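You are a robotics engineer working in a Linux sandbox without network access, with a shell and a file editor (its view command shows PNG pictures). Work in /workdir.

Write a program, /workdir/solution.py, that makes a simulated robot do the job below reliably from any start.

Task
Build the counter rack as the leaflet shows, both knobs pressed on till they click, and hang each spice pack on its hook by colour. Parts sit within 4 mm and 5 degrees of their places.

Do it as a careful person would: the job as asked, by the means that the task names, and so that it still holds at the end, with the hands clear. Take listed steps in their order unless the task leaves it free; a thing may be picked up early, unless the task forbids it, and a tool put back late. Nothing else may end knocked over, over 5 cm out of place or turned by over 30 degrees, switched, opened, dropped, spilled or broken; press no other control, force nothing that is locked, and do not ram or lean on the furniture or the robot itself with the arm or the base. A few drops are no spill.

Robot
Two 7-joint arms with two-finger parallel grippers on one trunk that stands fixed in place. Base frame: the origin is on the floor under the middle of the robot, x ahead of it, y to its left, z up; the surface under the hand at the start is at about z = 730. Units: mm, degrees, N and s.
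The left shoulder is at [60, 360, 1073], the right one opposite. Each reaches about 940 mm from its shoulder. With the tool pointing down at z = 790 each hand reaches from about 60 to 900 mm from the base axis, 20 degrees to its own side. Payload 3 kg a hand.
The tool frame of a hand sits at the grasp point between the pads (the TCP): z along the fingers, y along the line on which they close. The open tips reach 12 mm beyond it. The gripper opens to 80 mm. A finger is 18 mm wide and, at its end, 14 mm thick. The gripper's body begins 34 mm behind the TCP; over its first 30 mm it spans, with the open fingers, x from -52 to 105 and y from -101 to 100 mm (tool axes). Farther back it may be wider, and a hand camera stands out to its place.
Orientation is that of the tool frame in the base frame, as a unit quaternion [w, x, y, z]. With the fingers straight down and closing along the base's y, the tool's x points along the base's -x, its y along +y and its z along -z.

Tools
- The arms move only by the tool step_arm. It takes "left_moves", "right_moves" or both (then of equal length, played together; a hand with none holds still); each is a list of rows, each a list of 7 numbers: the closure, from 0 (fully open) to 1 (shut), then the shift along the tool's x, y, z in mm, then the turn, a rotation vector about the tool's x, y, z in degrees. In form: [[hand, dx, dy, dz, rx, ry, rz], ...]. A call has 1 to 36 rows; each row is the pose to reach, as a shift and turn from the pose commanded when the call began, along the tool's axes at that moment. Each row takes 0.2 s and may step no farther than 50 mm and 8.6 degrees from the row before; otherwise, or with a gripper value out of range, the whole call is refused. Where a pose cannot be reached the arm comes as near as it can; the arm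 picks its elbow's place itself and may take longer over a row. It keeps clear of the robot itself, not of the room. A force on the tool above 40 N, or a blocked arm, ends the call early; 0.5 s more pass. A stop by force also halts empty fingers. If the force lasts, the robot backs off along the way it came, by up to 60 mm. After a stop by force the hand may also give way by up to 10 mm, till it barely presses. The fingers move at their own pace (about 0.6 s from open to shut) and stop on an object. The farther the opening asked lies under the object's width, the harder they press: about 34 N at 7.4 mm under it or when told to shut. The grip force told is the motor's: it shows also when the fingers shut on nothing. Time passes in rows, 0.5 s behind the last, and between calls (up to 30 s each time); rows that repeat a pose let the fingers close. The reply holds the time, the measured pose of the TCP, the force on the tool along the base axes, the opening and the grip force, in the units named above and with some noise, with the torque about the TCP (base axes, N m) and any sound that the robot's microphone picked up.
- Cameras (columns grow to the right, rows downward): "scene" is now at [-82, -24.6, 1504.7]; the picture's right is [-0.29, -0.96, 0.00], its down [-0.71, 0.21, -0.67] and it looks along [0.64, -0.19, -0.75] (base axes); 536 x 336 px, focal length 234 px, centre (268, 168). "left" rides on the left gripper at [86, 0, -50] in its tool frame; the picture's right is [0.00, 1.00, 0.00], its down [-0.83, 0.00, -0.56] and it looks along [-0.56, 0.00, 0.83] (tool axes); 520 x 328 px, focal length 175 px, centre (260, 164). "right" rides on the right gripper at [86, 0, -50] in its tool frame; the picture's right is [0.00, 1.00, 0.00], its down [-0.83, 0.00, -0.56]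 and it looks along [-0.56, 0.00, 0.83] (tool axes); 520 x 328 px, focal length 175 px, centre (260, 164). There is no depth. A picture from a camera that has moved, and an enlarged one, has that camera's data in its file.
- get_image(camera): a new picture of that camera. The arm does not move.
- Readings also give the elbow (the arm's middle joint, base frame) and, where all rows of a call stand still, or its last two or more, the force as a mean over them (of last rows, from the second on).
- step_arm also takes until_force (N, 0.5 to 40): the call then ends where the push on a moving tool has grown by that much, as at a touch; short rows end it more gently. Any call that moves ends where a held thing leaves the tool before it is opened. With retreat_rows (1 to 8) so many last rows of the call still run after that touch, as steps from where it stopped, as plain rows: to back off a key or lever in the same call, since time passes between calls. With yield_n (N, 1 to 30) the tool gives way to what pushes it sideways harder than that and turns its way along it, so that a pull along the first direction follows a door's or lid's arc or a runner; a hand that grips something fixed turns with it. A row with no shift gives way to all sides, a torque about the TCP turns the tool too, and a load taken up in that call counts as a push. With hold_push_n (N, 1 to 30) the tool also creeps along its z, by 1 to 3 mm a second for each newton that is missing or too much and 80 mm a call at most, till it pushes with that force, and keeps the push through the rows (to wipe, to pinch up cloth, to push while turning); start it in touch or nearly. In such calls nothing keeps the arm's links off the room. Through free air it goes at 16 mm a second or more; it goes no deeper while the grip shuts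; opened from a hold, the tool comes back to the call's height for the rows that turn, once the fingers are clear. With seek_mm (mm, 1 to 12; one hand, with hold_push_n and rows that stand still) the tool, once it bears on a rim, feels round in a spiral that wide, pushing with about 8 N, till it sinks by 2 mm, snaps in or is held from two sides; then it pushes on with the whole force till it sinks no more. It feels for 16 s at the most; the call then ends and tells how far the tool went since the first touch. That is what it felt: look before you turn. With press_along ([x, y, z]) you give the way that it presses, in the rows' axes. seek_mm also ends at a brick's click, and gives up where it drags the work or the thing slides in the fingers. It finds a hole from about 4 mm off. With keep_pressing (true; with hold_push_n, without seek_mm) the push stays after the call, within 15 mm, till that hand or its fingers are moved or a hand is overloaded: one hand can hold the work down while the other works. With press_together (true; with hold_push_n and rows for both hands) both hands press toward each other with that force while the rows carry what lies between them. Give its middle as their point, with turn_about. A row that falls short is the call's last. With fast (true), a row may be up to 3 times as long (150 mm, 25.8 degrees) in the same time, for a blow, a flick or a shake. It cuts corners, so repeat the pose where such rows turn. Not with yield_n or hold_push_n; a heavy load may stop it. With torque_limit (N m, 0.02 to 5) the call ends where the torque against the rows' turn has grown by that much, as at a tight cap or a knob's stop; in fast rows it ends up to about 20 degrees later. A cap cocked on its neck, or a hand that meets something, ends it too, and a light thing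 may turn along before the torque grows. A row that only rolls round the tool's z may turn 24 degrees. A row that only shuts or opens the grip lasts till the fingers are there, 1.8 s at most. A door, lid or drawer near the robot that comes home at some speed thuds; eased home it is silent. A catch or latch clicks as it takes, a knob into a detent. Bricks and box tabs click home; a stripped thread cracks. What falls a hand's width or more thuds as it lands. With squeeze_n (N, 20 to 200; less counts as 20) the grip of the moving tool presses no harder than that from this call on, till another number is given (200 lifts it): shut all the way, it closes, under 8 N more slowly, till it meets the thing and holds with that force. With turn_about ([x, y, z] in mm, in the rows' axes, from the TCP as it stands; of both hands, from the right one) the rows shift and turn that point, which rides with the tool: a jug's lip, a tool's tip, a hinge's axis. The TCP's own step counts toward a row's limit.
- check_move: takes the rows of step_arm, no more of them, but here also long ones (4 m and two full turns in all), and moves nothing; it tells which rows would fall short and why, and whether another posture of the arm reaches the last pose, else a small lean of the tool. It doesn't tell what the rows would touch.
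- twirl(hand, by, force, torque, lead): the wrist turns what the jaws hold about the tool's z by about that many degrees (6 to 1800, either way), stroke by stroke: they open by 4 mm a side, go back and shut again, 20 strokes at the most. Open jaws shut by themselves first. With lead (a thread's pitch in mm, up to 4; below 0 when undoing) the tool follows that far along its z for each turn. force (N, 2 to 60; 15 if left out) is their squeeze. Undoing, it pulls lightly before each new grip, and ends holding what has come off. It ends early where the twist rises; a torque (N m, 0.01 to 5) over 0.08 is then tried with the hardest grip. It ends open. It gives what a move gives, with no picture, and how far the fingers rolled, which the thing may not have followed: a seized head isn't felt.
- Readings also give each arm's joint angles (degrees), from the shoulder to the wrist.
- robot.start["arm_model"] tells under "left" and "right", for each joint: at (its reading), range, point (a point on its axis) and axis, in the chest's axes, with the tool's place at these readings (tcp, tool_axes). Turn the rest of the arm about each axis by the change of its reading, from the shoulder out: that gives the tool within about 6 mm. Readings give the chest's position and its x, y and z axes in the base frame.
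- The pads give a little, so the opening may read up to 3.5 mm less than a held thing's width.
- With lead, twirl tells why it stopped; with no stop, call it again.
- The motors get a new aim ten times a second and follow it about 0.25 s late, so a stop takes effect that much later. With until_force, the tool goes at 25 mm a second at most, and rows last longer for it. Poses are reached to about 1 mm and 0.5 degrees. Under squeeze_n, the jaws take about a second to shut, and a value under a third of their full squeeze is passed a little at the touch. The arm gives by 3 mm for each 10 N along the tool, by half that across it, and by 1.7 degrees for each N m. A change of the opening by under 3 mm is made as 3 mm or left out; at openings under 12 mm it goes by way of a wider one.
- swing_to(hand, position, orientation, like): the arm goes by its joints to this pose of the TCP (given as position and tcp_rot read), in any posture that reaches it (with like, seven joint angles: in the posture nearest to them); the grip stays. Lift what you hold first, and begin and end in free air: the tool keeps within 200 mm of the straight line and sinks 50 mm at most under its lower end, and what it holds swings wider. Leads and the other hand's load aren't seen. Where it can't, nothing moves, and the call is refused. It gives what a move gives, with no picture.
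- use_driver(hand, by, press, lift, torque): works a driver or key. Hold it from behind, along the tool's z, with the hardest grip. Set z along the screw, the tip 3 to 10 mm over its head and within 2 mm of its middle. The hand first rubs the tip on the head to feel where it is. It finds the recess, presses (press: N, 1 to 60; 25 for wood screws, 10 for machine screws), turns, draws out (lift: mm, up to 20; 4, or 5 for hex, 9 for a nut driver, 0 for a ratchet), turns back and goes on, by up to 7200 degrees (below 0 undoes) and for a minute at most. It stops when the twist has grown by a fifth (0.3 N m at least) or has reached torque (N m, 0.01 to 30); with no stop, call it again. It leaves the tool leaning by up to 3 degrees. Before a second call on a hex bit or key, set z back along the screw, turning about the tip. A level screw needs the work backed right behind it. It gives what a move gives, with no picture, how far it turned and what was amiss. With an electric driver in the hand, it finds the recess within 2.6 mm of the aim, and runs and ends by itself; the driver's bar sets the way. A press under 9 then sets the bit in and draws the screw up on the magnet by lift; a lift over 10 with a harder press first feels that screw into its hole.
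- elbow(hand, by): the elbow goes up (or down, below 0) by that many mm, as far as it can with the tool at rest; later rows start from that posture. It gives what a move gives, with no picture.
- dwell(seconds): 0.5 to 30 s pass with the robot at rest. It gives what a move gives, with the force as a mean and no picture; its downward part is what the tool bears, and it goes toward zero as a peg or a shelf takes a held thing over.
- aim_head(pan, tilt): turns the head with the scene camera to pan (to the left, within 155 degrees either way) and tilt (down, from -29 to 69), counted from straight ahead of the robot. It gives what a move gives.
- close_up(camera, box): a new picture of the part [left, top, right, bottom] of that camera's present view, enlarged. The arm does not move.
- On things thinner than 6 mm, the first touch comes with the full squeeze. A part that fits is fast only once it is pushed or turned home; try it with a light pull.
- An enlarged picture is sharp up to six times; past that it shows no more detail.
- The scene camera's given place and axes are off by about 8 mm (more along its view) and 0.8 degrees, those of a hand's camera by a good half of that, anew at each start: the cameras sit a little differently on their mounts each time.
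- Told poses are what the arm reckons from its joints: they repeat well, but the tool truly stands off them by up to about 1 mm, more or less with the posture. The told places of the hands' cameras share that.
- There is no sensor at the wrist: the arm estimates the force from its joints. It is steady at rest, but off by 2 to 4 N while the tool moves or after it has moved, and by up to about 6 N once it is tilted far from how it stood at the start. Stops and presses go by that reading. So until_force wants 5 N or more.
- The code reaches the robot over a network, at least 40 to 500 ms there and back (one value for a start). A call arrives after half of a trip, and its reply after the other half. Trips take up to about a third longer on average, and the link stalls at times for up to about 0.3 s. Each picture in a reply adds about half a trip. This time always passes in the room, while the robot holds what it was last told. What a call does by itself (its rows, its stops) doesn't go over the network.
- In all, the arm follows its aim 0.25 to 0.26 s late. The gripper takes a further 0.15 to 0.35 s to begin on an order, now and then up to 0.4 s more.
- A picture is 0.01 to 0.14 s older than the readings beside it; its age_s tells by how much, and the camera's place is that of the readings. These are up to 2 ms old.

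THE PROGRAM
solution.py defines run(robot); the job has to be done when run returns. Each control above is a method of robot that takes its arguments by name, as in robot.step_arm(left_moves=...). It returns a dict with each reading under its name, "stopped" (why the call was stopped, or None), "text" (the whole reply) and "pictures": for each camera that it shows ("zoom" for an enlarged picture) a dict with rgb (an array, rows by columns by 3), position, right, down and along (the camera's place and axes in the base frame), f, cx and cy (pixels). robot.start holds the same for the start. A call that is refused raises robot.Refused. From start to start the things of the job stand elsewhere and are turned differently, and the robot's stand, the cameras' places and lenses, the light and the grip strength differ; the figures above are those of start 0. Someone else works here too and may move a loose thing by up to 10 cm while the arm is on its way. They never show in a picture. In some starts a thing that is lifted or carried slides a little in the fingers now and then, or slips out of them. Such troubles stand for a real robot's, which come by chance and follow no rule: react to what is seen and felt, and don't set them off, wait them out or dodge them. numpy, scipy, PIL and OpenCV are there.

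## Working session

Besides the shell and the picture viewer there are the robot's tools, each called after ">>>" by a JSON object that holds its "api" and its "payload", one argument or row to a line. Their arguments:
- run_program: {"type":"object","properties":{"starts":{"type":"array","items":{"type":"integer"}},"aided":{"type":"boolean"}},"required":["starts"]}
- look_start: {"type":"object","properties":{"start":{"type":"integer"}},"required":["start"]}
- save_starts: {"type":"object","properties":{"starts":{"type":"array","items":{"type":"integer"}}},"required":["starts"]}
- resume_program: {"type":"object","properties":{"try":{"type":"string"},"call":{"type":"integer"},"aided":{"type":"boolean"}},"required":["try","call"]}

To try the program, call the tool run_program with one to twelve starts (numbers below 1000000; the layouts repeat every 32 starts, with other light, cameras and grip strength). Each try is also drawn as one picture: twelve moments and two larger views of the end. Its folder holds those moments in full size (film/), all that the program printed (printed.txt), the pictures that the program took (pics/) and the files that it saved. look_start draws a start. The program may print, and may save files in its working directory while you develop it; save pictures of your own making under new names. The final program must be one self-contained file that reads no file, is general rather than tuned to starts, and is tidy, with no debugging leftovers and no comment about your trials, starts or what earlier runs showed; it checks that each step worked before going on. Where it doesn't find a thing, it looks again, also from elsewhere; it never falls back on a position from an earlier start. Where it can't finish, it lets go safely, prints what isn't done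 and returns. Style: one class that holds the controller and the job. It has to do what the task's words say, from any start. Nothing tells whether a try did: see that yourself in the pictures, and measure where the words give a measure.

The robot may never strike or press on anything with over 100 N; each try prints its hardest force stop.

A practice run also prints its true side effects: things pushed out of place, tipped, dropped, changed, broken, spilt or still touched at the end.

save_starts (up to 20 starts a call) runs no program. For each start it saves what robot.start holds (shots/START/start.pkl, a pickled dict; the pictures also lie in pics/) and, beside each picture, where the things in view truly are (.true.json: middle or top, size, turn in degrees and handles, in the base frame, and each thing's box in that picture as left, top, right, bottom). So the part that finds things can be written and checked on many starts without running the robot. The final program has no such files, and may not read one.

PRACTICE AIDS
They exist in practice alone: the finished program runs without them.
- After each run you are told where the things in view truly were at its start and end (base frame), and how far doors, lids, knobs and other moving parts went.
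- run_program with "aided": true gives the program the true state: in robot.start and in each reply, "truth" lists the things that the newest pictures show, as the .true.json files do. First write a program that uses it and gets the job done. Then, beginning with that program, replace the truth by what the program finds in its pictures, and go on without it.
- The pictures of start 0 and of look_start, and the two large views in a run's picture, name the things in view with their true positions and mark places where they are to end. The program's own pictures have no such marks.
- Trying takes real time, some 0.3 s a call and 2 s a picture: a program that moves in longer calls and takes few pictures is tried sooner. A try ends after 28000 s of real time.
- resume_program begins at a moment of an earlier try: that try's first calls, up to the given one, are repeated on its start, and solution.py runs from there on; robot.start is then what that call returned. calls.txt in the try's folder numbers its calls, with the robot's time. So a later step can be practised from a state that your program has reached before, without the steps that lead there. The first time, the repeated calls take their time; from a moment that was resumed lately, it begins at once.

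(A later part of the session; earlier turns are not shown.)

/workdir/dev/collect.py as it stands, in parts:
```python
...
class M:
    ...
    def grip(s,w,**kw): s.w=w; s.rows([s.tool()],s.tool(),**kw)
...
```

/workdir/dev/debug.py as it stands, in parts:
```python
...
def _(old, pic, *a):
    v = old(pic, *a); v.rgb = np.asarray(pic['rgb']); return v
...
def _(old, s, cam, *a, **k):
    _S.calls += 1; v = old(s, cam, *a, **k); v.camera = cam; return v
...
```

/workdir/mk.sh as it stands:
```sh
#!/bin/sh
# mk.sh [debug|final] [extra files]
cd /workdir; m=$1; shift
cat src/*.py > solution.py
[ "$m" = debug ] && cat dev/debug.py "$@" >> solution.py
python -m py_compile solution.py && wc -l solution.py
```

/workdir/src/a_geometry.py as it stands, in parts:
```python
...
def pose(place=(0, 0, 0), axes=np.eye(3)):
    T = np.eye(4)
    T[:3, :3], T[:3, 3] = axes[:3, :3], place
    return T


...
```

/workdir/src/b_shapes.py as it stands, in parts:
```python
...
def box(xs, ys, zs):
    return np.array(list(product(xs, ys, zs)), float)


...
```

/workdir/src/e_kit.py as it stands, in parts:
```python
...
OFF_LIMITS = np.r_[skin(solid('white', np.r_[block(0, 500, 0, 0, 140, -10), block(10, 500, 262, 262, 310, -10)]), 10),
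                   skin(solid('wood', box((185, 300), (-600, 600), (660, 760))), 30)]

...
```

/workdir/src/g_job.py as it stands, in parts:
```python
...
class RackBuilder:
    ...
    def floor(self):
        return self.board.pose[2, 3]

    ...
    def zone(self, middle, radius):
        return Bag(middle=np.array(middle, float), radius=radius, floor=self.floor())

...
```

```bash
cd /workdir && cat src/g_job.py
```

```text
# ---------------------------------------------------------------- the robot at work

class RackBuilder:
    """The controller and the job. A step that goes wrong raises RuntimeError and is begun again."""

    def __init__(self, robot):
        self.robot, self.reply = robot, robot.start
        self.dice = np.random.default_rng(1)
        self.arms = {hand: arm_from(robot.start, hand) for hand in ('right', 'left')}
        self.mounts = {hand: inverse(arm.tool) @ camera_in(robot.start['pictures'][hand])
                       for hand, arm in self.arms.items()}
        self.tints = {}
        self.hand = self.main = 'right'
        self.opening = 80
        self.held = self.grip = None
        self.clicked = False
        self.foot = body(FOOT.shape, None)
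        self.board = body(BOARD, shift(z=740))
        self.places = leaflet(self.foot)
        self.parts = [Bag(kind=place.kind, shape=place.kind.shape, pose=None, last=None, tries=0)
                      for place in self.places]

    # ------------------------------------------------------------ what is where

    def tool(self):
        return tool_in(self.reply, self.hand)

    def floor(self):
        return self.board.pose[2, 3]

    def known(self, *without):
        """The bodies whose poses are known, but for the given ones and the one in the hand."""
        if self.foot.pose is None:
            return []
        return [thing for thing in (self.board, self.foot, *self.parts)
                if thing.pose is not None and not any(thing is other for other in (self.held, *without))]

    def space(self, *without):
        """What the hand and its load have to keep off."""
        points = np.vstack([apply(self.board.pose, OFF_LIMITS)]
                           + [apply(thing.pose, thing.shape.cloud) for thing in self.known(*without)])
        return Bag(points=points, tree=cKDTree(points), floor=self.floor())

    def zone(self, middle, radius):
        return Bag(middle=np.array(middle, float), radius=radius, floor=self.floor())

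    def lose(self, part):
        part.last, part.pose = middle_of(part), None
        for place in self.places:
            if place.part is part:
                place.part = None

    def seat(self, place, base=None, offset=0):
        """The pose of a part in its place, or by an offset short of it, with the place's base at the given pose."""
        base = place.bases[0].part.pose if base is None else base
        return pose(apply(base, place.seat + offset), self.foot.pose) @ shift(z=-place.kind.bearing)

    # ------------------------------------------------------------ moving

    def order(self, control, **arguments):
        """Makes one call, takes its readings and notices when the held part is gone."""
        self.reply = getattr(self.robot, control)(**arguments)
        self.clicked |= any(sound in self.reply['text'].partition('heard')[2] for sound in ('snap', 'click'))
        if self.held is not None:
            self.held.pose = self.tool() @ inverse(self.grip.tool)
            if self.reply[self.hand + '_grip_width'] < 0.4 * self.grip.width or 'left' in (self.reply['stopped'] or ''):
                self.lose(self.held)
                self.held = None
                raise RuntimeError('the part slipped out of the fingers')

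    def play(self, poses, **options):
        """Runs the tool through the poses; False where a force stopped it."""
        start = self.tool()
        for first in range(0, len(poses), 21):
            steps = [inverse(start) @ goal for goal in poses[first:first + 21]]
            rows = np.array([[1 - self.opening / 80, *step[:3, 3], *turn_of(step)] for step in steps])
            self.order('step_arm', **{self.hand + '_moves': rows.tolist()}, **options)
            if self.reply['stopped']:
                return False
            start = start @ steps[-1]
        return True

    def slide(self, goal, pace=40, **options):
        return self.play(line(self.tool(), goal, pace) or [goal], **options)

    def settle(self, goal, within):
        """Goes straight to the goal and takes out what friction in the joints leaves of the way."""
        for _ in range(4):
            distance, twist = gap(self.tool(), goal)
            if distance < within and twist < 0.35:
                break
            if not self.slide(goal, 15):
                raise RuntimeError('the hand met something')

    def fingers(self, opening):
        self.opening = opening
        self.play([self.tool()])

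    def travel(self, goal):
        """Goes up, across and down to the goal, no higher than the hand and its load need."""
        arm, start, space = self.arms[self.hand], self.tool(), self.space()
        joints = posture(arm, goal)
        if joints is None:
            raise RuntimeError('a pose is out of reach')
        roll = arm.side * (self.reply[self.hand + '_joint angles'][6] - joints[6])
        pace, opening = (45, self.opening) if self.held is None else (32, self.grip.width)

        def clearance(tool):
            gaps = [room(tool, opening, space.points, space.floor)]
            if self.held is not None:
                load = apply(tool @ inverse(self.grip.tool), self.held.shape.cloud[::3])
                gaps += [load[:, 2].min() - space.floor, space.tree.query(load, distance_upper_bound=20)[0].min() - 7]
            return min(gaps)

        ways = []
        unseen = any(part.pose is None for part in self.parts)
        for height in np.arange(space.floor + (220 if unseen else 40), space.floor + 400, 20):
            if not ways or height > min(start[2, 3], goal[2, 3]):
                up, over = (shift(z=max(0, height - end[2, 3])) @ end for end in (start, goal))
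                ways.append((min(clearance(tool) for tool in [up, *arc(arm, up, over, roll, 25)]), up, over))
                if ways[-1][0] > 11:
                    break
        _, up, over = max(ways, key=lambda way: way[0])
        if not self.play(line(start, up, pace / 2) + arc(arm, up, over, roll, pace) + line(over, goal, 25)):
            raise RuntimeError('the hand met something')
        sag = chain(arm, joints)[1][3, 2] - self.reply[self.hand + '_elbow'][2]
        if sag > 30:
            self.order('elbow', hand=self.hand, by=float(sag))
        if max(gap(self.tool(), goal)) > 5 and not (self.slide(goal, 15) and max(gap(self.tool(), goal)) < 5):
            raise RuntimeError('the arm fell short')

    def rise(self, height):
        self.slide(shift(z=max(0, self.floor() + height - self.tool()[2, 3])) @ self.tool(), 30)

    def park(self):
        """Takes the hand out to its own side, out of the other's way and of the head's view."""
        arm = self.arms[self.hand]
        side = np.sign(arm.points[0, 1])
        goal = pose((290, 700 * side, self.floor() + 350), spin(z=55 * side) @ DOWN)
        if self.foot.pose is not None:
            return self.travel(goal)
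        self.rise(310)
        x, y, z, w = Rotation.from_matrix(goal[:3, :3]).as_quat().tolist()
        self.order('swing_to', hand=self.hand, position=goal[:3, 3].tolist(), orientation=[w, x, y, z],
                   like=posture(arm, goal).tolist())

    def use(self, hand):
        if hand != self.hand:
            self.fingers(80)
            self.park()
            self.hand = hand
        if hand not in self.tints:
            self.adopt(hand, self.look(self.zone(middle_of(self.foot), 170), 4)[1:])

    # ------------------------------------------------------------ looking

    def shoot(self, camera, points, most=6):
        """A view from this camera, enlarged as far as still shows the points."""
        lens = self.robot.start['pictures'][camera]
        boxes = [box(*corners.T) for corners in hand_boxes(self.reply[self.hand + '_grip_width'])]
        if camera == 'scene':
            joints = [chain(arm, self.reply[hand + '_joint angles'])[1] for hand, arm in self.arms.items()]
            links = [rounded(points[ends], 85) for points in joints for ends in ([1, 3], [3, 5])]
            links += [rounded(points[1] - [0 * UP, 330 * UP], 85) for points in joints]
            where = self.mounts[camera], [screen(boxes, self.tool()), screen(links, np.eye(4))], (1.2, 0.03)
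        else:
            where = self.tool() @ self.mounts[camera], [screen(boxes[:8], self.tool())]
        whole = view_of(lens, *where)
        pixels = project(whole, points)[0].clip(0, whole.size)
        half = whole.size / 2 / np.clip((whole.size / (np.ptp(pixels, axis=0) + 1)).min(), 1, most)
        middle = np.clip((pixels.min(0) + pixels.max(0)) / 2, half, whole.size - half)
        reply = self.robot.close_up(camera=camera, box=np.r_[middle - half, middle + half].round(2).tolist())
        view = view_of(reply['pictures']['zoom'], *where)
        view.paints = paints_in(view, self.tints.get(camera, USUAL_TINT))
        return view

    def look(self, zone, count):
        """Views of a zone: one from the head, then so many from the hand, from sides as unlike as may be."""
        arm, hulls, space = self.arms[self.hand], hulls_of(self.known()), self.space()
        rim = np.vstack([ring(zone.radius, 0), ring(zone.radius * 0.7, min(zone.radius, 120))]) + zone.middle
        rim = np.vstack([rim, zone.middle - UP * min(zone.radius, zone.middle[2] - zone.floor)])
        height = max(200, zone.floor + 340 - zone.middle[2], 1.9 * zone.radius)
        stations = [station(self.mounts[self.hand], zone.middle, yaw + self.dice.uniform(0, 30), pitch, height)
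                    for yaw, pitch in product(range(0, 360, 30), (8, -6, -20))]
        stations = [Bag(tool=tool, joints=posture(arm, tool), eye=(tool @ self.mounts[self.hand])[:3, 3])
                    for tool in stations if room(tool, 80, space.points, space.floor) > 15]
        stations = [stand for stand in stations if stand.joints is not None]
        views = [self.shoot('scene', rim)]

        def merit(stand):
            way = unit(stand.eye - zone.middle)
            apart = min(angle(way, unit(view.pose[:3, 3] - zone.middle)) for view in views)
            blocked = hidden(zone.middle + zone.radius * way + ring(12, 0), stand.eye, hulls).mean()
            journey = np.abs(stand.joints - self.reply[self.hand + '_joint angles']).max()
            return min(apart, 42) - 0.3 * angle(way, UP) - 60 * blocked - 0.05 * journey

        for _ in range(min(count, len(stations))):
            stations.sort(key=merit)
            self.travel(stations.pop().tool)
            views.append(self.shoot(self.hand, rim))
        return views

    def find_foot(self):
        """Finds the foot roughly with the head, which looks round if need be."""
        picture = self.robot.start['pictures']['scene']
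        for pan in (0, -35, 35, -15, 15, None):
            self.mounts['scene'] = camera_in(picture)
            view = self.shoot('scene', box((200, 900), (-700, 700), [self.floor()]), most=1)
            for spot in red_patches(view, self.floor()):
                close, level = self.shoot('scene', ring(230, 0) + spot), np.array([1, 1, 0.1, 0, 0, 1])
                probes = [colour_probe(FOOT.shape, close, [])]
                places = pose(spot) @ nudges(self.dice.uniform(-90, 90, (8000, 6)) * level)
                place = winnow(FOOT, places, lambda tried, reach: misfit(tried, probes, 2 * reach), self.dice, level)[0]
                found = body(FOOT.shape, place)
                if fit([close], [found], [freedom([found], (20, 20, 20, 0.5, 0.5, 5))]) > 0.6:
                    eye, way = close.pose[:3, 3], found.pose[:3, 3] - close.pose[:3, 3]
                    place = pose(eye + way * (self.floor() - eye[2]) / way[2], spin(z=bearing(found.pose[:3, 0])))
                    self.foot.pose = self.board.pose = place
                    return
            if pan is not None:
                self.order('aim_head', pan=pan, tilt=48)
                picture = self.robot.get_image(camera='scene')['pictures']['scene']
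        raise RuntimeError('the foot is not to be seen')

    def measure_foot(self):
        """Measures the foot from all round and by a touch, and with it where the hand's camera really sits."""
        arm, spot, space, views = self.arms[self.hand], middle_of(self.foot), self.space(), []
        heading, side = bearing(spot - arm.points[0]), -np.sign(arm.points[0, 1])
        for yaw, pitch in ((-85, 15), (-65, -14), (0, 32), (70, -14), (150, 25), (90, 28), (0, 0)):
            tool = station(self.mounts[self.hand], spot, heading + side * yaw, pitch, 310)
            if posture(arm, tool) is not None and room(tool, 80, space.points, space.floor) > 20:
                self.travel(tool)
                views.append(self.shoot(self.hand, apply(self.foot.pose, block(190, 400, 0, 50))))
        align([self.foot], self.foot.pose, (12, 12, 4, 0.01, 0.01, 1.5), views, [], self.dice, coarse=4)
        self.calibrate(self.hand, views, [self.foot], freedom([self.foot], (20, 20, 20, 0.02, 0.02, 3)))
        self.board.pose = self.foot.pose
        self.foot.pose = shift(z=self.feel_foot()) @ self.foot.pose
        self.calibrate(self.hand, views, [self.foot], freedom([self.foot], (5, 5, 0.1, 0.02, 0.02, 1)))
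        self.board.pose = self.foot.pose

    def feel_foot(self):
        """Touches the foot lightly; gives how much higher it is than it looked."""
        touching = self.foot.pose @ shift(z=16 + 12) @ DOWN
        self.opening = 30
        self.travel(shift(z=12) @ touching)
        missed = self.slide(shift(z=-9) @ touching, 1, until_force=7)
        higher = self.tool()[2, 3] - touching[2, 3]
        self.rise(100)
        return 0 if missed or abs(higher) > 5 else higher

    def calibrate(self, camera, views, things, *freedoms):
        """Corrects a camera's mount, and its views, so that the things appear where they are."""
        mount = freedom(views, (6, 0.6))
        if fit(views, things, [mount, *freedoms], self.known(self.board, *things), (12, 12, 8, 8, 5, 4, 3, 2)) < 0.65:
            raise RuntimeError(f'the {camera} camera does not show the foot where it should be')
        self.remount(camera, views, mount.moved)
        self.tints[camera] = np.median([board_tint(view, self.foot.pose) for view in views], axis=0)

    def remount(self, camera, views, change):
        self.mounts[camera] = self.mounts[camera] @ change
        for view in views:
            view.pose = view.pose @ change

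    def adopt(self, camera, views):
        """Calibrates a further camera on the foot and the board, once these are known."""
        ghost, eye = body(FOOT.shape, self.foot.pose), views[0].pose
        align([ghost], eye, (4, 4, 10, 0.7, 0.7, 0.7), views[:1], self.known(self.foot), self.dice, coarse=4)
        self.remount(camera, views, inverse(eye) @ self.foot.pose @ inverse(ghost.pose) @ eye)
        self.calibrate(camera, views, [self.foot, self.board])

    def survey(self, zone, count=2):
        """Looks a zone over: forgets the loose parts that have left their places in it and finds missing ones."""
        views = self.look(zone, count)
        for part in self.loose_parts():
            if part.pose is not None and length((middle_of(part) - zone.middle)[:2]) < zone.radius - 30:
                ghost = body(part.shape, part.pose)
                if fit(views, [ghost], [loose(ghost, (1, 1))], self.known(part), reaches=(3, 2)) < 0.4:
                    self.lose(part)
        for enough in (0.5, LIKELY):
            for part in sorted(self.parts, key=lambda part: -len(part.shape.cloud)):
                if part.pose is None:
                    hints = [self.board.pose @ shift(*holder) for holder in part.kind.holders]
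                    found = search(part.kind, views, self.known(), zone, self.dice, hints)
                    if found.score > enough:
                        part.pose = found.pose

    def loose_parts(self, kind=None):
        return [part for part in self.parts if (kind is None or part.kind is kind)
                and not any(place.part is part for place in self.places)]

    def seek(self, kind):
        """Looks for missing parts where they were last, then all over the board, and closer if this kind is lacking."""
        def missing():
            return [part for part in self.parts if part.pose is None]

        for part in missing():
            if part.pose is None and part.last is not None:
                self.survey(self.zone((*part.last[:2], self.floor() + 20), 130 + part.shape.radius / 2))
        for y in (-270, 0, 290):
            if missing():
                self.survey(self.zone(apply(self.board.pose, (-45, y, 20)), 230))
        for y, x in product((200, 400, 0, -200, -400), (-160, 50)):
            if all(part.pose is None for part in self.loose_parts(kind)):
                self.survey(self.zone(apply(self.board.pose, (x, y, 20)), 160), 3)

    def locate(self, part):
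        """Takes a close look at a part from three sides."""
        zone = self.zone(middle_of(part), part.shape.radius + 25)
        found = search(part.kind, self.look(zone, 2), self.known(part), zone, self.dice, [part.pose])
        if found.score < 0.4:
            self.lose(part)
            raise RuntimeError('the part is not where it was seen')
        part.pose = found.pose

    def measure(self, part, place=None):
        """Fits a part, and what carries the place, as the hand and the head see them now.

        Gives the share of the part's outline that was found, and the pose of the place's base.
        """
        bases = [base.part for base in place.bases] if place else []
        ghosts = [body(base.shape, base.pose) for base in bases]
        points = apply(part.pose, part.shape.marks)
        if place:
            mouth = apply(bases[0].pose, place.seat)
            points = np.vstack([points, mouth])
        views = [self.shoot(self.hand, rounded(points, 12), 2.6), self.shoot('scene', rounded(points, 45))]
        views[0].doubt = 0.01, 0.01
        others = self.known(part, *bases)
        if part is self.held:
            freedoms = [freedom([part], (3, 0.7, 3, 0.6, 6, 0.6), self.tool() @ shift(z=4))]
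        else:
            freedoms = [loose(part, (1.5, min(2.5, 100 / part.shape.radius)))]
        if place:
            freedoms.append(freedom(ghosts, (1.3, 0.15), pose(mouth)))
            align(ghosts, pose(mouth), (1.3, 0.15), views, [*others, part], self.dice)
            if ghosts[0].shape.radius < 100:
                freedoms.append(loose(ghosts[0], (0.5, 50 / ghosts[0].shape.radius)))
        align([part], freedoms[0].frame, freedoms[0].doubt, views, others + ghosts, self.dice)
        share = fit(views, [part, *ghosts], freedoms, others, reaches=(5, 4, 3, 2))
        return share, ghosts[0].pose if place else None

    def offset(self, place):
        """How far the place's part is from where it belongs, in shares of what is allowed."""
        part = place.part
        share, base = self.measure(part, place)
        if share < 0.45:
            return np.inf
        seat = nearest(part.kind, self.seat(place, base), part.pose)
        distance, twist = gap(seat @ pose(part.shape.middle), part.pose @ pose(part.shape.middle))
        part.pose = self.seat(place) @ inverse(self.seat(place, base)) @ part.pose
        return max(distance / 4, twist / 5)

    # ------------------------------------------------------------ handling a part

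    def plan(self, part, place):
        """The cheapest way to take a part into the place or, with no place, to lay it down for a better grip."""
        space = self.space(part)
        if place:
            endings = seatings(part.kind, self.seat(place))
        else:
            endings = restings(part.kind, space, self.board.pose, self.arms[self.main])
        space = Bag(points=space.points, floor=min(space.floor, lowest(part.shape, part.pose) + 1))
        return handling(part, self.arms, self.main, space, endings)

    def take(self, plan):
        """Checks from just above that the part is still there, and grips it."""
        part, tool = plan.part, plan.take.tool
        on_part, back = inverse(part.pose) @ tool, shift(z=-standoff(part.kind, plan.grip.tool))
        self.use(plan.hand)
        self.opening = plan.take.opening
        self.travel(tool @ back)
        if self.measure(part)[0] < 0.5:
            self.lose(part)
            raise RuntimeError('the part is no longer where it was seen')
        tool = part.pose @ on_part
        self.settle(tool @ back, 1.2)
        self.slide(tool, 5, until_force=8)
        if gap(self.tool(), tool)[0] > 4:
            raise RuntimeError('the fingers met something on the way to the part')
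        self.fingers(0)
        if not max(0.8, plan.grip.width - 4) < self.reply[self.hand + '_grip_width'] < plan.grip.width + 1.5:
            self.fingers(plan.take.opening)
            raise RuntimeError('the fingers did not close on the part as planned')
        self.held, self.grip = part, Bag(**vars(plan.grip))

    def release(self, opening):
        part, self.held = self.held, None
        self.fingers(opening)
        self.slide(self.tool() @ shift(z=-standoff(part.kind, self.grip.tool)), 12)

    def lay_down(self, give):
        self.travel(shift(z=25) @ give.tool)
        self.slide(give.tool, 3, until_force=6)
        self.release(give.opening)

    def aim(self, place):
        """Measures how the held part sits in the fingers and where its place is; gives the tool's way in."""
        part = self.held
        for _ in range(3):
            share, base = self.measure(part, place)
            if share > 0.45:
                self.grip.tool = inverse(part.pose) @ self.tool()
                return [nearest(part.kind, self.seat(place, base, offset), part.pose) @ self.grip.tool
                        for offset in part.kind.way_in]
            self.slide(shift(-10, 0, 10) @ self.tool())
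        raise RuntimeError('the part is not seen clearly in the fingers')

    def insert(self, place):
        """Brings the held part into its place, aiming anew wherever it catches."""
        kind = place.kind
        for attempt in range(5):
            for _ in range(4):
                way = self.aim(place)
                close = max(gap(self.tool(), way[0])) < 3
                self.settle(way[0], kind.play)
                if close:
                    break
            if self.press(kind, way[-1], feel=attempt > 1) if kind.push else self.thread(way):
                return
            self.slide(way[0], 5)
        raise RuntimeError('the part does not go into its place')

    def press(self, kind, home, feel):
        """Lowers the held part till it bears; True if it is then home, and has clicked where it has to."""
        self.clicked = False
        if feel:
            self.play([self.tool()] * 3, hold_push_n=kind.push, seek_mm=3, press_along=(-self.tool()[2, :3]).tolist())
            home = shift(z=home[2, 3] - self.tool()[2, 3]) @ self.tool()
        self.slide(shift(z=-1.5 - 0.35 * kind.push) @ home, 2 if kind.way_in[0, 2] > 30 else 1.2, until_force=kind.push)
        return self.clicked if kind is KNOB else self.tool()[2, 3] - home[2, 3] < 2

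    def thread(self, way):
        """Leads the held pack over the tip of its hook and along it."""
        return self.play([step for a, b in zip(way, way[1:]) for step in line(a, b, 3)], until_force=6)

    def recover(self):
        """After a mishap: lays down what is still in the hand and draws the hand back."""
        try:
            if self.held is not None:
                kind, arm, space = self.held.kind, self.arms[self.hand], self.space()
                gives = restings(kind, space, self.board.pose, self.arms[self.main])(arm, self.grip)
                give = best_end(arm, kind, self.grip, gives, space)
                if give.cost < np.inf:
                    self.lay_down(give)
        except (RuntimeError, self.robot.Refused):
            self.slide(shift(z=30) @ self.tool(), 10)
        if self.held is None:
            self.slide(self.tool() @ shift(z=-30), 10)

    # ------------------------------------------------------------ the job

    def attempt(self, place):
        """One go at a place: fetches a part for it and puts it in, or lays it down better."""
        self.use(self.main)
        self.seek(place.kind)
        parts = [part for part in self.loose_parts(place.kind) if part.pose is not None]
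        if not parts:
            raise RuntimeError('its part is not to be found')
        part = min(parts, key=lambda part: length(middle_of(part) - self.seat(place)[:3, 3])
                   + 2 * angle(part.pose[:3, 2], UP) + 100 * part.tries)
        part.tries += 1
        self.locate(part)
        plan = self.plan(part, place)
        if plan.cost > DETOUR:
            detour = self.plan(part, None)
            if detour.cost + DETOUR / 2 < plan.cost:
                self.take(detour)
                return self.lay_down(detour.give)
        if plan.cost == np.inf:
            raise RuntimeError('the hand cannot get at its part')
        self.take(plan)
        hover = self.seat(place, offset=place.kind.way_in[0] + 20 * unit(place.kind.way_in[0]))
        self.travel(hover @ inverse(self.seat(place)) @ plan.give.tool)
        self.insert(place)
        self.release(plan.give.opening)
        place.part = part
        if self.offset(place) > 0.7:
            self.inspect(place)

    def inspect(self, place):
        """Looks at a placed part from several sides, and frees the place if the part is not right in it."""
        part = place.part
        self.locate(part)
        seat, middle = nearest(part.kind, self.seat(place), part.pose), pose(part.shape.middle)
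        distance, twist = gap(seat @ middle, part.pose @ middle)
        if distance > 3.3 or twist > 4.3:
            place.part = None
            raise RuntimeError('its part does not sit right')

    def persist(self, step, done, tries):
        """Repeats a step till it is done; gives the last trouble if it never is."""
        trouble = 'no good grip was reached'
        for _ in range(tries):
            if done():
                break
            try:
                if self.held is not None:
                    raise RuntimeError('a part could not be laid down')
                step()
            except (RuntimeError, self.robot.Refused) as mishap:
                trouble = str(mishap)
                self.recover()
        return None if done() else trouble

    def prepare(self):
        for self.hand in self.arms:
            self.park()
        self.find_foot()
        self.hand = self.main = min(self.arms, key=lambda hand: length(self.arms[hand].points[0] - middle_of(self.foot)))
        self.measure_foot()
        self.park()
        self.adopt('scene', [self.shoot('scene', apply(self.foot.pose, block(200, 380, 0, 50, y=y))) for y in (0, 220, -220)])

    def build(self):
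        trouble = self.persist(self.prepare, lambda: 'scene' in self.tints, 3)
        for place in self.places:
            trouble = trouble or self.persist(lambda: self.attempt(place), lambda: place.part is not None, 10)
        self.park()
        if trouble:
            print(f'Not done ({trouble}):', ', '.join(place.name for place in self.places if place.part is None))
        else:
            print('The rack is built and the packs hang on it.')


def run(robot):
    RackBuilder(robot).build()
```

```bash
cd /workdir && cat dev/debug.py dev/off.py
```

```text
# ================================================================ practice only
import pickle, time, traceback, functools, os
from PIL import Image
np.set_printoptions(precision=1, suppress=True, linewidth=200)
_LOG = open('log.txt', 'w'); _T0 = time.time(); _S = Bag(me=None, n=0, calls=0, events=[])
NAMES = {id(k): n for k, n in zip([FOOT, POST, RAIL, KNOB, HOOK, SIGN, *PACKS], ['foot', 'post', 'rail', 'knob', 'hook', 'sign', 'pepper', 'turmeric', 'chilli', 'cinnamon'])}
SHAPES = {id(k.shape): NAMES[id(k)] for k in [FOOT, POST, RAIL, KNOB, HOOK, SIGN, *PACKS]}; SHAPES[id(BOARD)] = 'board'
def L(*a): print(f'{time.time()-_T0:4.0f} c{_S.calls}', *a, file=_LOG, flush=True)
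def P(T):
    if T is None: return 'None'
    T = inverse(_S.me.board.pose) @ T
    return f"{T[:3,3]}{Rotation.from_matrix(T[:3,:3]).as_euler('ZYX', degrees=True)}".replace('  ', ' ')
def TP(T):
    T = inverse(_S.me.board.pose) @ T; l, y = lean_and_yaw(T); return f"{T[:3,3]} y{y:.0f} l{l[:2].round()}"
def six(T): return np.r_[T[:3, 3], turn_of(T)]
def sheet(name, views, things, others):
    _S.n += 1; ims = []
    for v in views:
        im = np.uint8(255 * (v.image.clip(0, 255) / 255) ** .7)
        for k, t in enumerate(things):
            for p in outline(t, v, hulls_of([*others, *things]), 3).pixels:
                x, y = np.round(p).astype(int); im[y, x] = [(0, 255, 255), (255, 0, 255), (0, 255, 0), (0, 0, 255)][k % 4]
        ims.append(im[4:332, 8:528] if len(v.cover) > 1 else im[::-1, ::-1])
    Image.fromarray(np.hstack(ims)).save(f'd{_S.n:03}_{name}.jpg', quality=92, subsampling=0); return f'd{_S.n:03}'
def dump(name, views, bodies, **more):
    pickle.dump(dict(views=[dict(png=cv2.imencode('.png', v.rgb)[1], **{k: x for k, x in vars(v).items() if k not in ('image', 'edges', 'paints', 'rgb', 'cover')}, cover=[([s.corners for s in c.shape.solids], c.pose) for c in v.cover]) for v in views],
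                     bodies=[(SHAPES[id(b.shape)], b.pose) for b in bodies], tints=_S.me.tints, **more), open(f'{name}.pkl', 'wb'))
def wrapm(name):
    def deco(f):
        old = getattr(RackBuilder, name); setattr(RackBuilder, name, lambda self, *a, **k: f(old, self, *a, **k))
    return deco
def wrapf(name):
    def deco(f):
        old = globals()[name]; globals()[name] = lambda *a, **k: f(old, *a, **k)
    return deco
@wrapf('view_of')
def _(old, pic, *a):
    v = old(pic, *a); v.rgb = np.asarray(pic['rgb']); return v
@wrapm('shoot')
def _(old, s, cam, *a, **k):
    _S.calls += 1; v = old(s, cam, *a, **k); v.camera = cam; return v
@wrapm('order')
def _(old, s, control, **k):
    _S.calls += 1
    try: old(s, control, **k)
    finally:
        r = s.reply; heard = r['text'].partition('heard')[2].split('\n')[0]
        if r['stopped'] or heard or control == 'elbow' or 'seek_mm' in k: L('   ', control, k.get('by', ''), (r['stopped'] or '')[:70], heard, r[s.hand + '_wrist_force'], TP(s.tool()))
@wrapf('fit')
def _(old, views, things, freedoms, others=(), **k):
    q = old(views, things, freedoms, others, **k); _S.fit = (views, things, others); return q
@wrapm('look')
def _(old, s, zone, n):
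    _S.views = old(s, zone, n); return _S.views
@wrapm('calibrate')
def _(old, s, cam, views, *f):
    b = s.mounts[cam]
    try: old(s, cam, views, *f)
    finally: L('calibrate', cam, len(views), six(inverse(b) @ s.mounts[cam]), six(s.foot.pose), np.multiply(100, s.tints.get(cam, 0)))
@wrapm('find_foot')
def _(old, s):
    old(s); L('foot', six(s.foot.pose))
@wrapf('search')
def _(old, kind, views, known, zone, dice, hints=()):
    f = old(kind, views, known, zone, dice, hints); _S.found = f
    if f.score > .2: L('  search', NAMES[id(kind)], f'{f.score:.2f}', P(f.pose))
    return f
@wrapm('survey')
def _(old, s, zone, *a):
    K = [body(b.shape, b.pose) for b in s.known()]; old(s, zone, *a); n = sheet('survey', _S.views, s.known()[1:], [s.board]); dump(n, _S.views, K, zone=zone)
    L('survey', n, apply(inverse(s.board.pose), zone.middle), 'missing', [NAMES[id(p.kind)] for p in s.parts if p.pose is None])
@wrapm('locate')
def _(old, s, part):
    h = part.pose; zone = s.zone(middle_of(part), part.shape.radius + 25); _S.found = None
    try: old(s, part)
    finally:
        if _S.found:
            n = sheet('locate', _S.views, [_S.found] if _S.found.score > -1 else [], s.known(part)); dump(n, _S.views, s.known(part), zone=zone, kind=NAMES[id(part.kind)], hint=h); L('locate', n, NAMES[id(part.kind)])
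@wrapm('lose')
def _(old, s, part):
    L('  lose', NAMES[id(part.kind)], P(part.pose)); old(s, part)
@wrapm('measure')
def _(old, s, part, place=None):
    b = part.pose; q, base = old(s, part, place); n = sheet('measure', *_S.fit); bases = [x.part for x in place.bases] if place else []
    dump(n, _S.fit[0], [body(part.shape, b), *bases, *_S.fit[2]], nb=len(bases), tool=s.tool(), held=part is s.held, result=part.pose)
    F = s.tool() if part is s.held else pose(middle_of(part)); M = pose(apply(bases[0].pose, place.seat)) if place else None
    L('  measure', n, f'{q:.2f}', 'hand' if part is s.held else 'free', six(inverse(F) @ part.pose @ inverse(b) @ F), 'base', six(inverse(M) @ base @ inverse(bases[0].pose) @ M) if place else '')
    return q, base
@wrapm('offset')
def _(old, s, place):
    o = old(s, place); p = place.part; m = pose(p.shape.middle); L('  offset', f'{o:.2f}', six(inverse(nearest(p.kind, s.seat(place), p.pose) @ m) @ p.pose @ m)); return o
@wrapm('plan')
def _(old, s, part, place):
    t = time.process_time(); p = old(s, part, place)
    L('plan', place and place.name, f'{p.cost:.0f} {time.process_time()-t:.1f}s', *((p.hand, 'w', p.grip.width, TP(p.take.tool), p.take.opening, f'{p.take.cost:.0f}', '->', TP(p.give.tool), p.give.opening, f'{p.give.cost:.0f}') if p.cost < np.inf else ())); return p
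@wrapm('fingers')
def _(old, s, w):
    old(s, w)
    if w == 0: L('  grip', s.reply[s.hand + '_grip_width'], s.reply[s.hand + '_wrist_force'], np.round(s.reply[s.hand + '_joint angles']))
@wrapm('press')
def _(old, s, kind, home, feel):
    a = s.tool()[:3, 3] - home[:3, 3]; r = old(s, kind, home, feel); L('  press', r, feel, 'from', a, 'to', s.tool()[:3, 3] - home[:3, 3], s.reply[s.hand + '_wrist_force'])
    if not r: _S.events.append('miss ' + NAMES[id(kind)])
    return r
@wrapm('thread')
def _(old, s, way):
    r = old(s, way); L('  thread', r, s.tool()[:3, 3] - way[-1][:3, 3], s.reply[s.hand + '_wrist_force']); return r
@wrapm('lay_down')
def _(old, s, give):
    _S.events.append('laid ' + NAMES[id(s.held.kind)] + ' ' + s.hand[0]); old(s, give)
@wrapm('attempt')
def _(old, s, place):
    L('=====', place.name)
    pickle.dump(dict(mounts=s.mounts, tints=s.tints, hand=s.hand, opening=s.opening, foot=s.foot.pose, board=s.board.pose, arms=s.arms, lenses={k: {**p, 'rgb': np.asarray(p['rgb']).shape} for k, p in s.robot.start['pictures'].items()},
                     parts=[(p.pose, p.last, p.tries) for p in s.parts], places=[[k for k, p in enumerate(s.parts) if p is pl.part] for pl in s.places]), open(f'state_{_S.calls}.pkl', 'wb'))
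    if len(_S.events) > MAXEV: raise KeyError('too many events')
    try: old(s, place)
    except Exception as e:
        L('TROUBLE', repr(e)); _S.events.append(f'{place.name}: {e}'[:60].replace('the ', '')); raise
MAXEV = 12
@wrapm('feel_foot')
def _(old, s):
    h = old(s); L('feel', h); return h
RESUME = None
def run(robot):
    if RESUME:
        st = pickle.load(open(RESUME, 'rb')); r = dict(robot.dwell(seconds=0.5)); _S.calls = 1
        r['pictures'] = {k: {**p, 'rgb': np.zeros(p['rgb'], np.uint8)} for k, p in st['lenses'].items()}
        robot.start = r; globals()['arm_from'] = lambda start, hand: st['arms'][hand]
    _S.me = s = RackBuilder(robot)
    if RESUME:
        s.mounts, s.tints, s.hand, s.opening, s.foot.pose, s.board.pose = (st[k] for k in ('mounts', 'tints', 'hand', 'opening', 'foot', 'board'))
        for p, x in zip(s.parts, st['parts']): p.pose, p.last, p.tries = x
        for pl, k in zip(s.places, st['places']): pl.part = s.parts[k[0]] if k else None
    try: s.build()
    except Exception: print(traceback.format_exc()[-900:])
    print(f'{time.time()-_T0:.0f}s cpu {time.process_time():.0f}', '; '.join(_S.events))
import glob,pickle,time,sys,os
os.environ.setdefault('OPENBLAS_NUM_THREADS','1')
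for _f in sorted(glob.glob('/workdir/src/*.py')): exec(compile(open(_f).read(),_f,'exec'))
np.set_printoptions(precision=2,suppress=True,linewidth=170)
MOUNT0=pose([86,0,-50],np.array([[0,-.8285,-.56],[1,0,0],[0,-.56,.8285]]))
from functools import lru_cache
@lru_cache(None)
def hs(w): return Bag(solids=[solid('x',box(*b.T)) for b in hand_boxes(w)[:8]])
def mk(d,mount=MOUNT0):
    v=view_of(d['pic'],d['tool']@mount,[body(hs(round(d['w'])),d['tool'])]); v.tag=d['tag']; v.tool=d['tool']; v.d=d; return v
def draw(view,things,others=(),gam=0.7):
    im=np.uint8(255*(view.image.clip(0,255)/255)**gam)
    for k,t in enumerate(things):
        o=outline(t,view,hulls_of([*others,*things]),2)
        for p in o.pixels: x,y=np.round(p).astype(int); im[y,x]=[(0,255,255),(255,0,255),(0,255,0),(0,0,255)][k%4]
    return im
def mont(ims,path='/tmp/a.png',cols=3,rot=True,sc=1):
    from PIL import Image
    ims=[i[::-1,::-1] if rot else i for i in ims]
    h=max(i.shape[0] for i in ims);w=max(i.shape[1] for i in ims)
    M=np.zeros((h*((len(ims)+cols-1)//cols),w*cols,3),np.uint8)
    for k,i in enumerate(ims): M[k//cols*h:k//cols*h+i.shape[0],k%cols*w:k%cols*w+i.shape[1]]=i if i.ndim==3 else i[...,None]
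    if sc!=1: M=cv2.resize(M,None,fx=sc,fy=sc,interpolation=cv2.INTER_AREA if sc<1 else cv2.INTER_CUBIC)
    Image.fromarray(M).save(path)
def load(s):
    D=pickle.load(open(f'/workdir/data/c{s}.pkl','rb')); O=D[0]['O']
    V=[mk(d) for d in D if d['tag']=='cal']; foot=body(FOOT,pose(O+[2,-2,1]))
    m=freedom(V,(4,0.6))
    fit(V,[foot],[m,freedom([foot],(20,20,20,.1,.1,3))],reaches=(14,12,8,5,4,3,2,2))
    return D,O,foot,MOUNT0@m.moved,V
STARTS=(3,5,6,7,8,12,15)
```

```bash
cd /workdir && python - <<'E'
import re
def sub(f,a,b,n=1):
    s=open(f).read(); assert s.count(a)>=1,(f,a); open(f,'w').write(s.replace(a,b))
sub('dev/debug.py',"""def _(old, views, things, freedoms, others=(), **k):
    q = old(views, things, freedoms, others, **k)""","""def _(old, views, things, freedoms, others=(), *a, **k):
    q = old(views, things, freedoms, others, *a, **k)""")
sub('src/g_job.py',"""            if self.reply[self.hand + '_grip_width'] < 0.4 * self.grip.width or 'left' in (self.reply['stopped'] or ''):""","""            if self.reply[self.hand + '_grip_width'] < 0.4 * self.grip.width or 'left the tool' in self.reply['text']:""")
sub('src/e_kit.py',"box((185, 300), (-600, 600), (660, 760))","box((0, 300), (-600, 600), (660, 760))")
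sub('src/g_job.py',"height = max(200, zone.floor + 340 - zone.middle[2], 1.9 * zone.radius)","height = max(165, zone.floor + 350 - zone.middle[2])")
sub('src/g_job.py',"space.floor + 400, 20)","space.floor + 420, 20)")
sub('src/g_job.py',"goal = pose((290, 700 * side, self.floor() + 350)","goal = pose((290, 700 * side, self.floor() + 330)")
E
cat > sub.py <<'E'
def sub(f,a,b):
    f='/workdir/'+f; s=open(f).read(); assert s.count(a)==1,(f,s.count(a),a); open(f,'w').write(s.replace(a,b))
E
./mk.sh debug
```

```text
1625 solution.py
```

>>> {"api": "run_program", "payload": {
  "starts": [0]
}}

```text
start 0: the program ran to its end; ended at 653 s after 390 calls; force stops 0; side effects: none; picture: runs/012_start0/film.png
truly, at the start (base frame, mm): rack post middle [620.0, -65.0, 833.0], turned -90.0 degrees; rack post middle [620.0, -495.0, 833.0], turned -90.0 degrees; hook rail middle [396.0, -280.0, 765.0], turned -90.0 degrees; display hook middle [531.0, -55.0, 756.0], turned -90.0 degrees; pepper pack middle [460.0, -520.0, 802.0], turned -90.0 degrees; display hook middle [445.0, 26.0, 745.0], turned 13.0 degrees; turmeric pack middle [550.0, -520.0, 802.0], turned -90.0 degrees; display hook middle [556.0, 0.0, 753.0], turned -36.0 degrees; chilli pack middle [460.0, -608.0, 802.0], turned -90.0 degrees; display hook middle [506.0, 136.0, 745.0], turned -115.0 degrees; cinnamon pack middle [550.0, -608.0, 802.0], turned -90.0 degrees; card sign middle [655.0, -280.0, 767.0], turned -90.0 degrees; post knob middle [393.0, -25.0, 750.0], turned 77.0 degrees; post knob middle [331.0, -415.0, 750.0], turned -167.0 degrees; kitchen scale tare button middle [664.0, 345.0, 779.0], slid to -0.0 (shut 0.0, open 2.0); rack foot middle [548.0, -280.0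, 763.0], turned -90.0 degrees
truly, at the end (base frame, mm): rack post middle [574.0, -140.0, 837.0], turned 46.0 degrees; hook rail middle [575.0, -279.0, 921.0], turned -90.0 degrees; display hook middle [409.0, -167.0, 745.0], turned 45.0 degrees; pepper pack middle [460.0, -520.0, 802.0], turned -90.0 degrees; display hook middle [373.0, -33.0, 745.0], turned 179.0 degrees; turmeric pack middle [550.0, -520.0, 802.0], turned -90.0 degrees; display hook middle [360.0, 72.0, 745.0], turned -45.0 degrees; chilli pack middle [460.0, -608.0, 802.0], turned -90.0 degrees; display hook middle [506.0, 136.0, 745.0], turned -115.0 degrees; cinnamon pack middle [550.0, -608.0, 802.0], turned -90.0 degrees; card sign middle [655.0, -280.0, 767.0], turned -90.0 degrees; post knob middle [574.0, -140.0, 930.0], turned 33.0 degrees; counter rack work board middle [505.0, -280.0, 753.0], turned -90.0 degrees; rack foot middle [547.0, -280.0, 763.0], turned -90.0 degrees
truly, parts that move: kitchen scale tare button slides from 0 (shut) to 2 (open) mm: -0 at the start, -0 to -0 on the way, -0 at the end
self.attempt(place), lambda: place.part is not None, 10)
                         ~~~~~~~~~~~~^^^^^^^^^^^^^^^^^^^^^^^^^^^^^^^^^^^^^^^^^^^^^^^^^^^^^^^^^^^^^^^^^
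  File "solution.py", line 1459, in persist
    step()
    ~~~~^^
  File "solution.py", line 1477, in <lambda>
    trouble = trouble or self.persist(lambda: self.attempt(place), lambda: place.part is not None, 10)
                                              ~~~~~~~~~~~~^^^^^^^
  File "solution.py", line 1518, in <lambda>
    old = getattr(RackBuilder, name); setattr(RackBuilder, name, lambda self, *a, **k: f(old, self, *a, **k))
                                                                                       ~^^^^^^^^^^^^^^^^^^^^
  File "solution.py", line 1604, in _
    if len(_S.events) > MAXEV: raise KeyError('too many events')
                               ^^^^^^^^^^^^^^^^^^^^^^^^^^^^^^^^^
KeyError: 'too many events'

1241s cpu 117 right knob: part is not where it was seen; right knob: part is not where it was seen; right knob: part is not where it was seen; right knob: part is not where it was seen; right knob: part is not where it was seen; right knob: part is not where it was seen; right knob: part is not where it was seen; laid hook r; laid hook r; laid hook r; laid hook r; laid hook r; laid hook r
```

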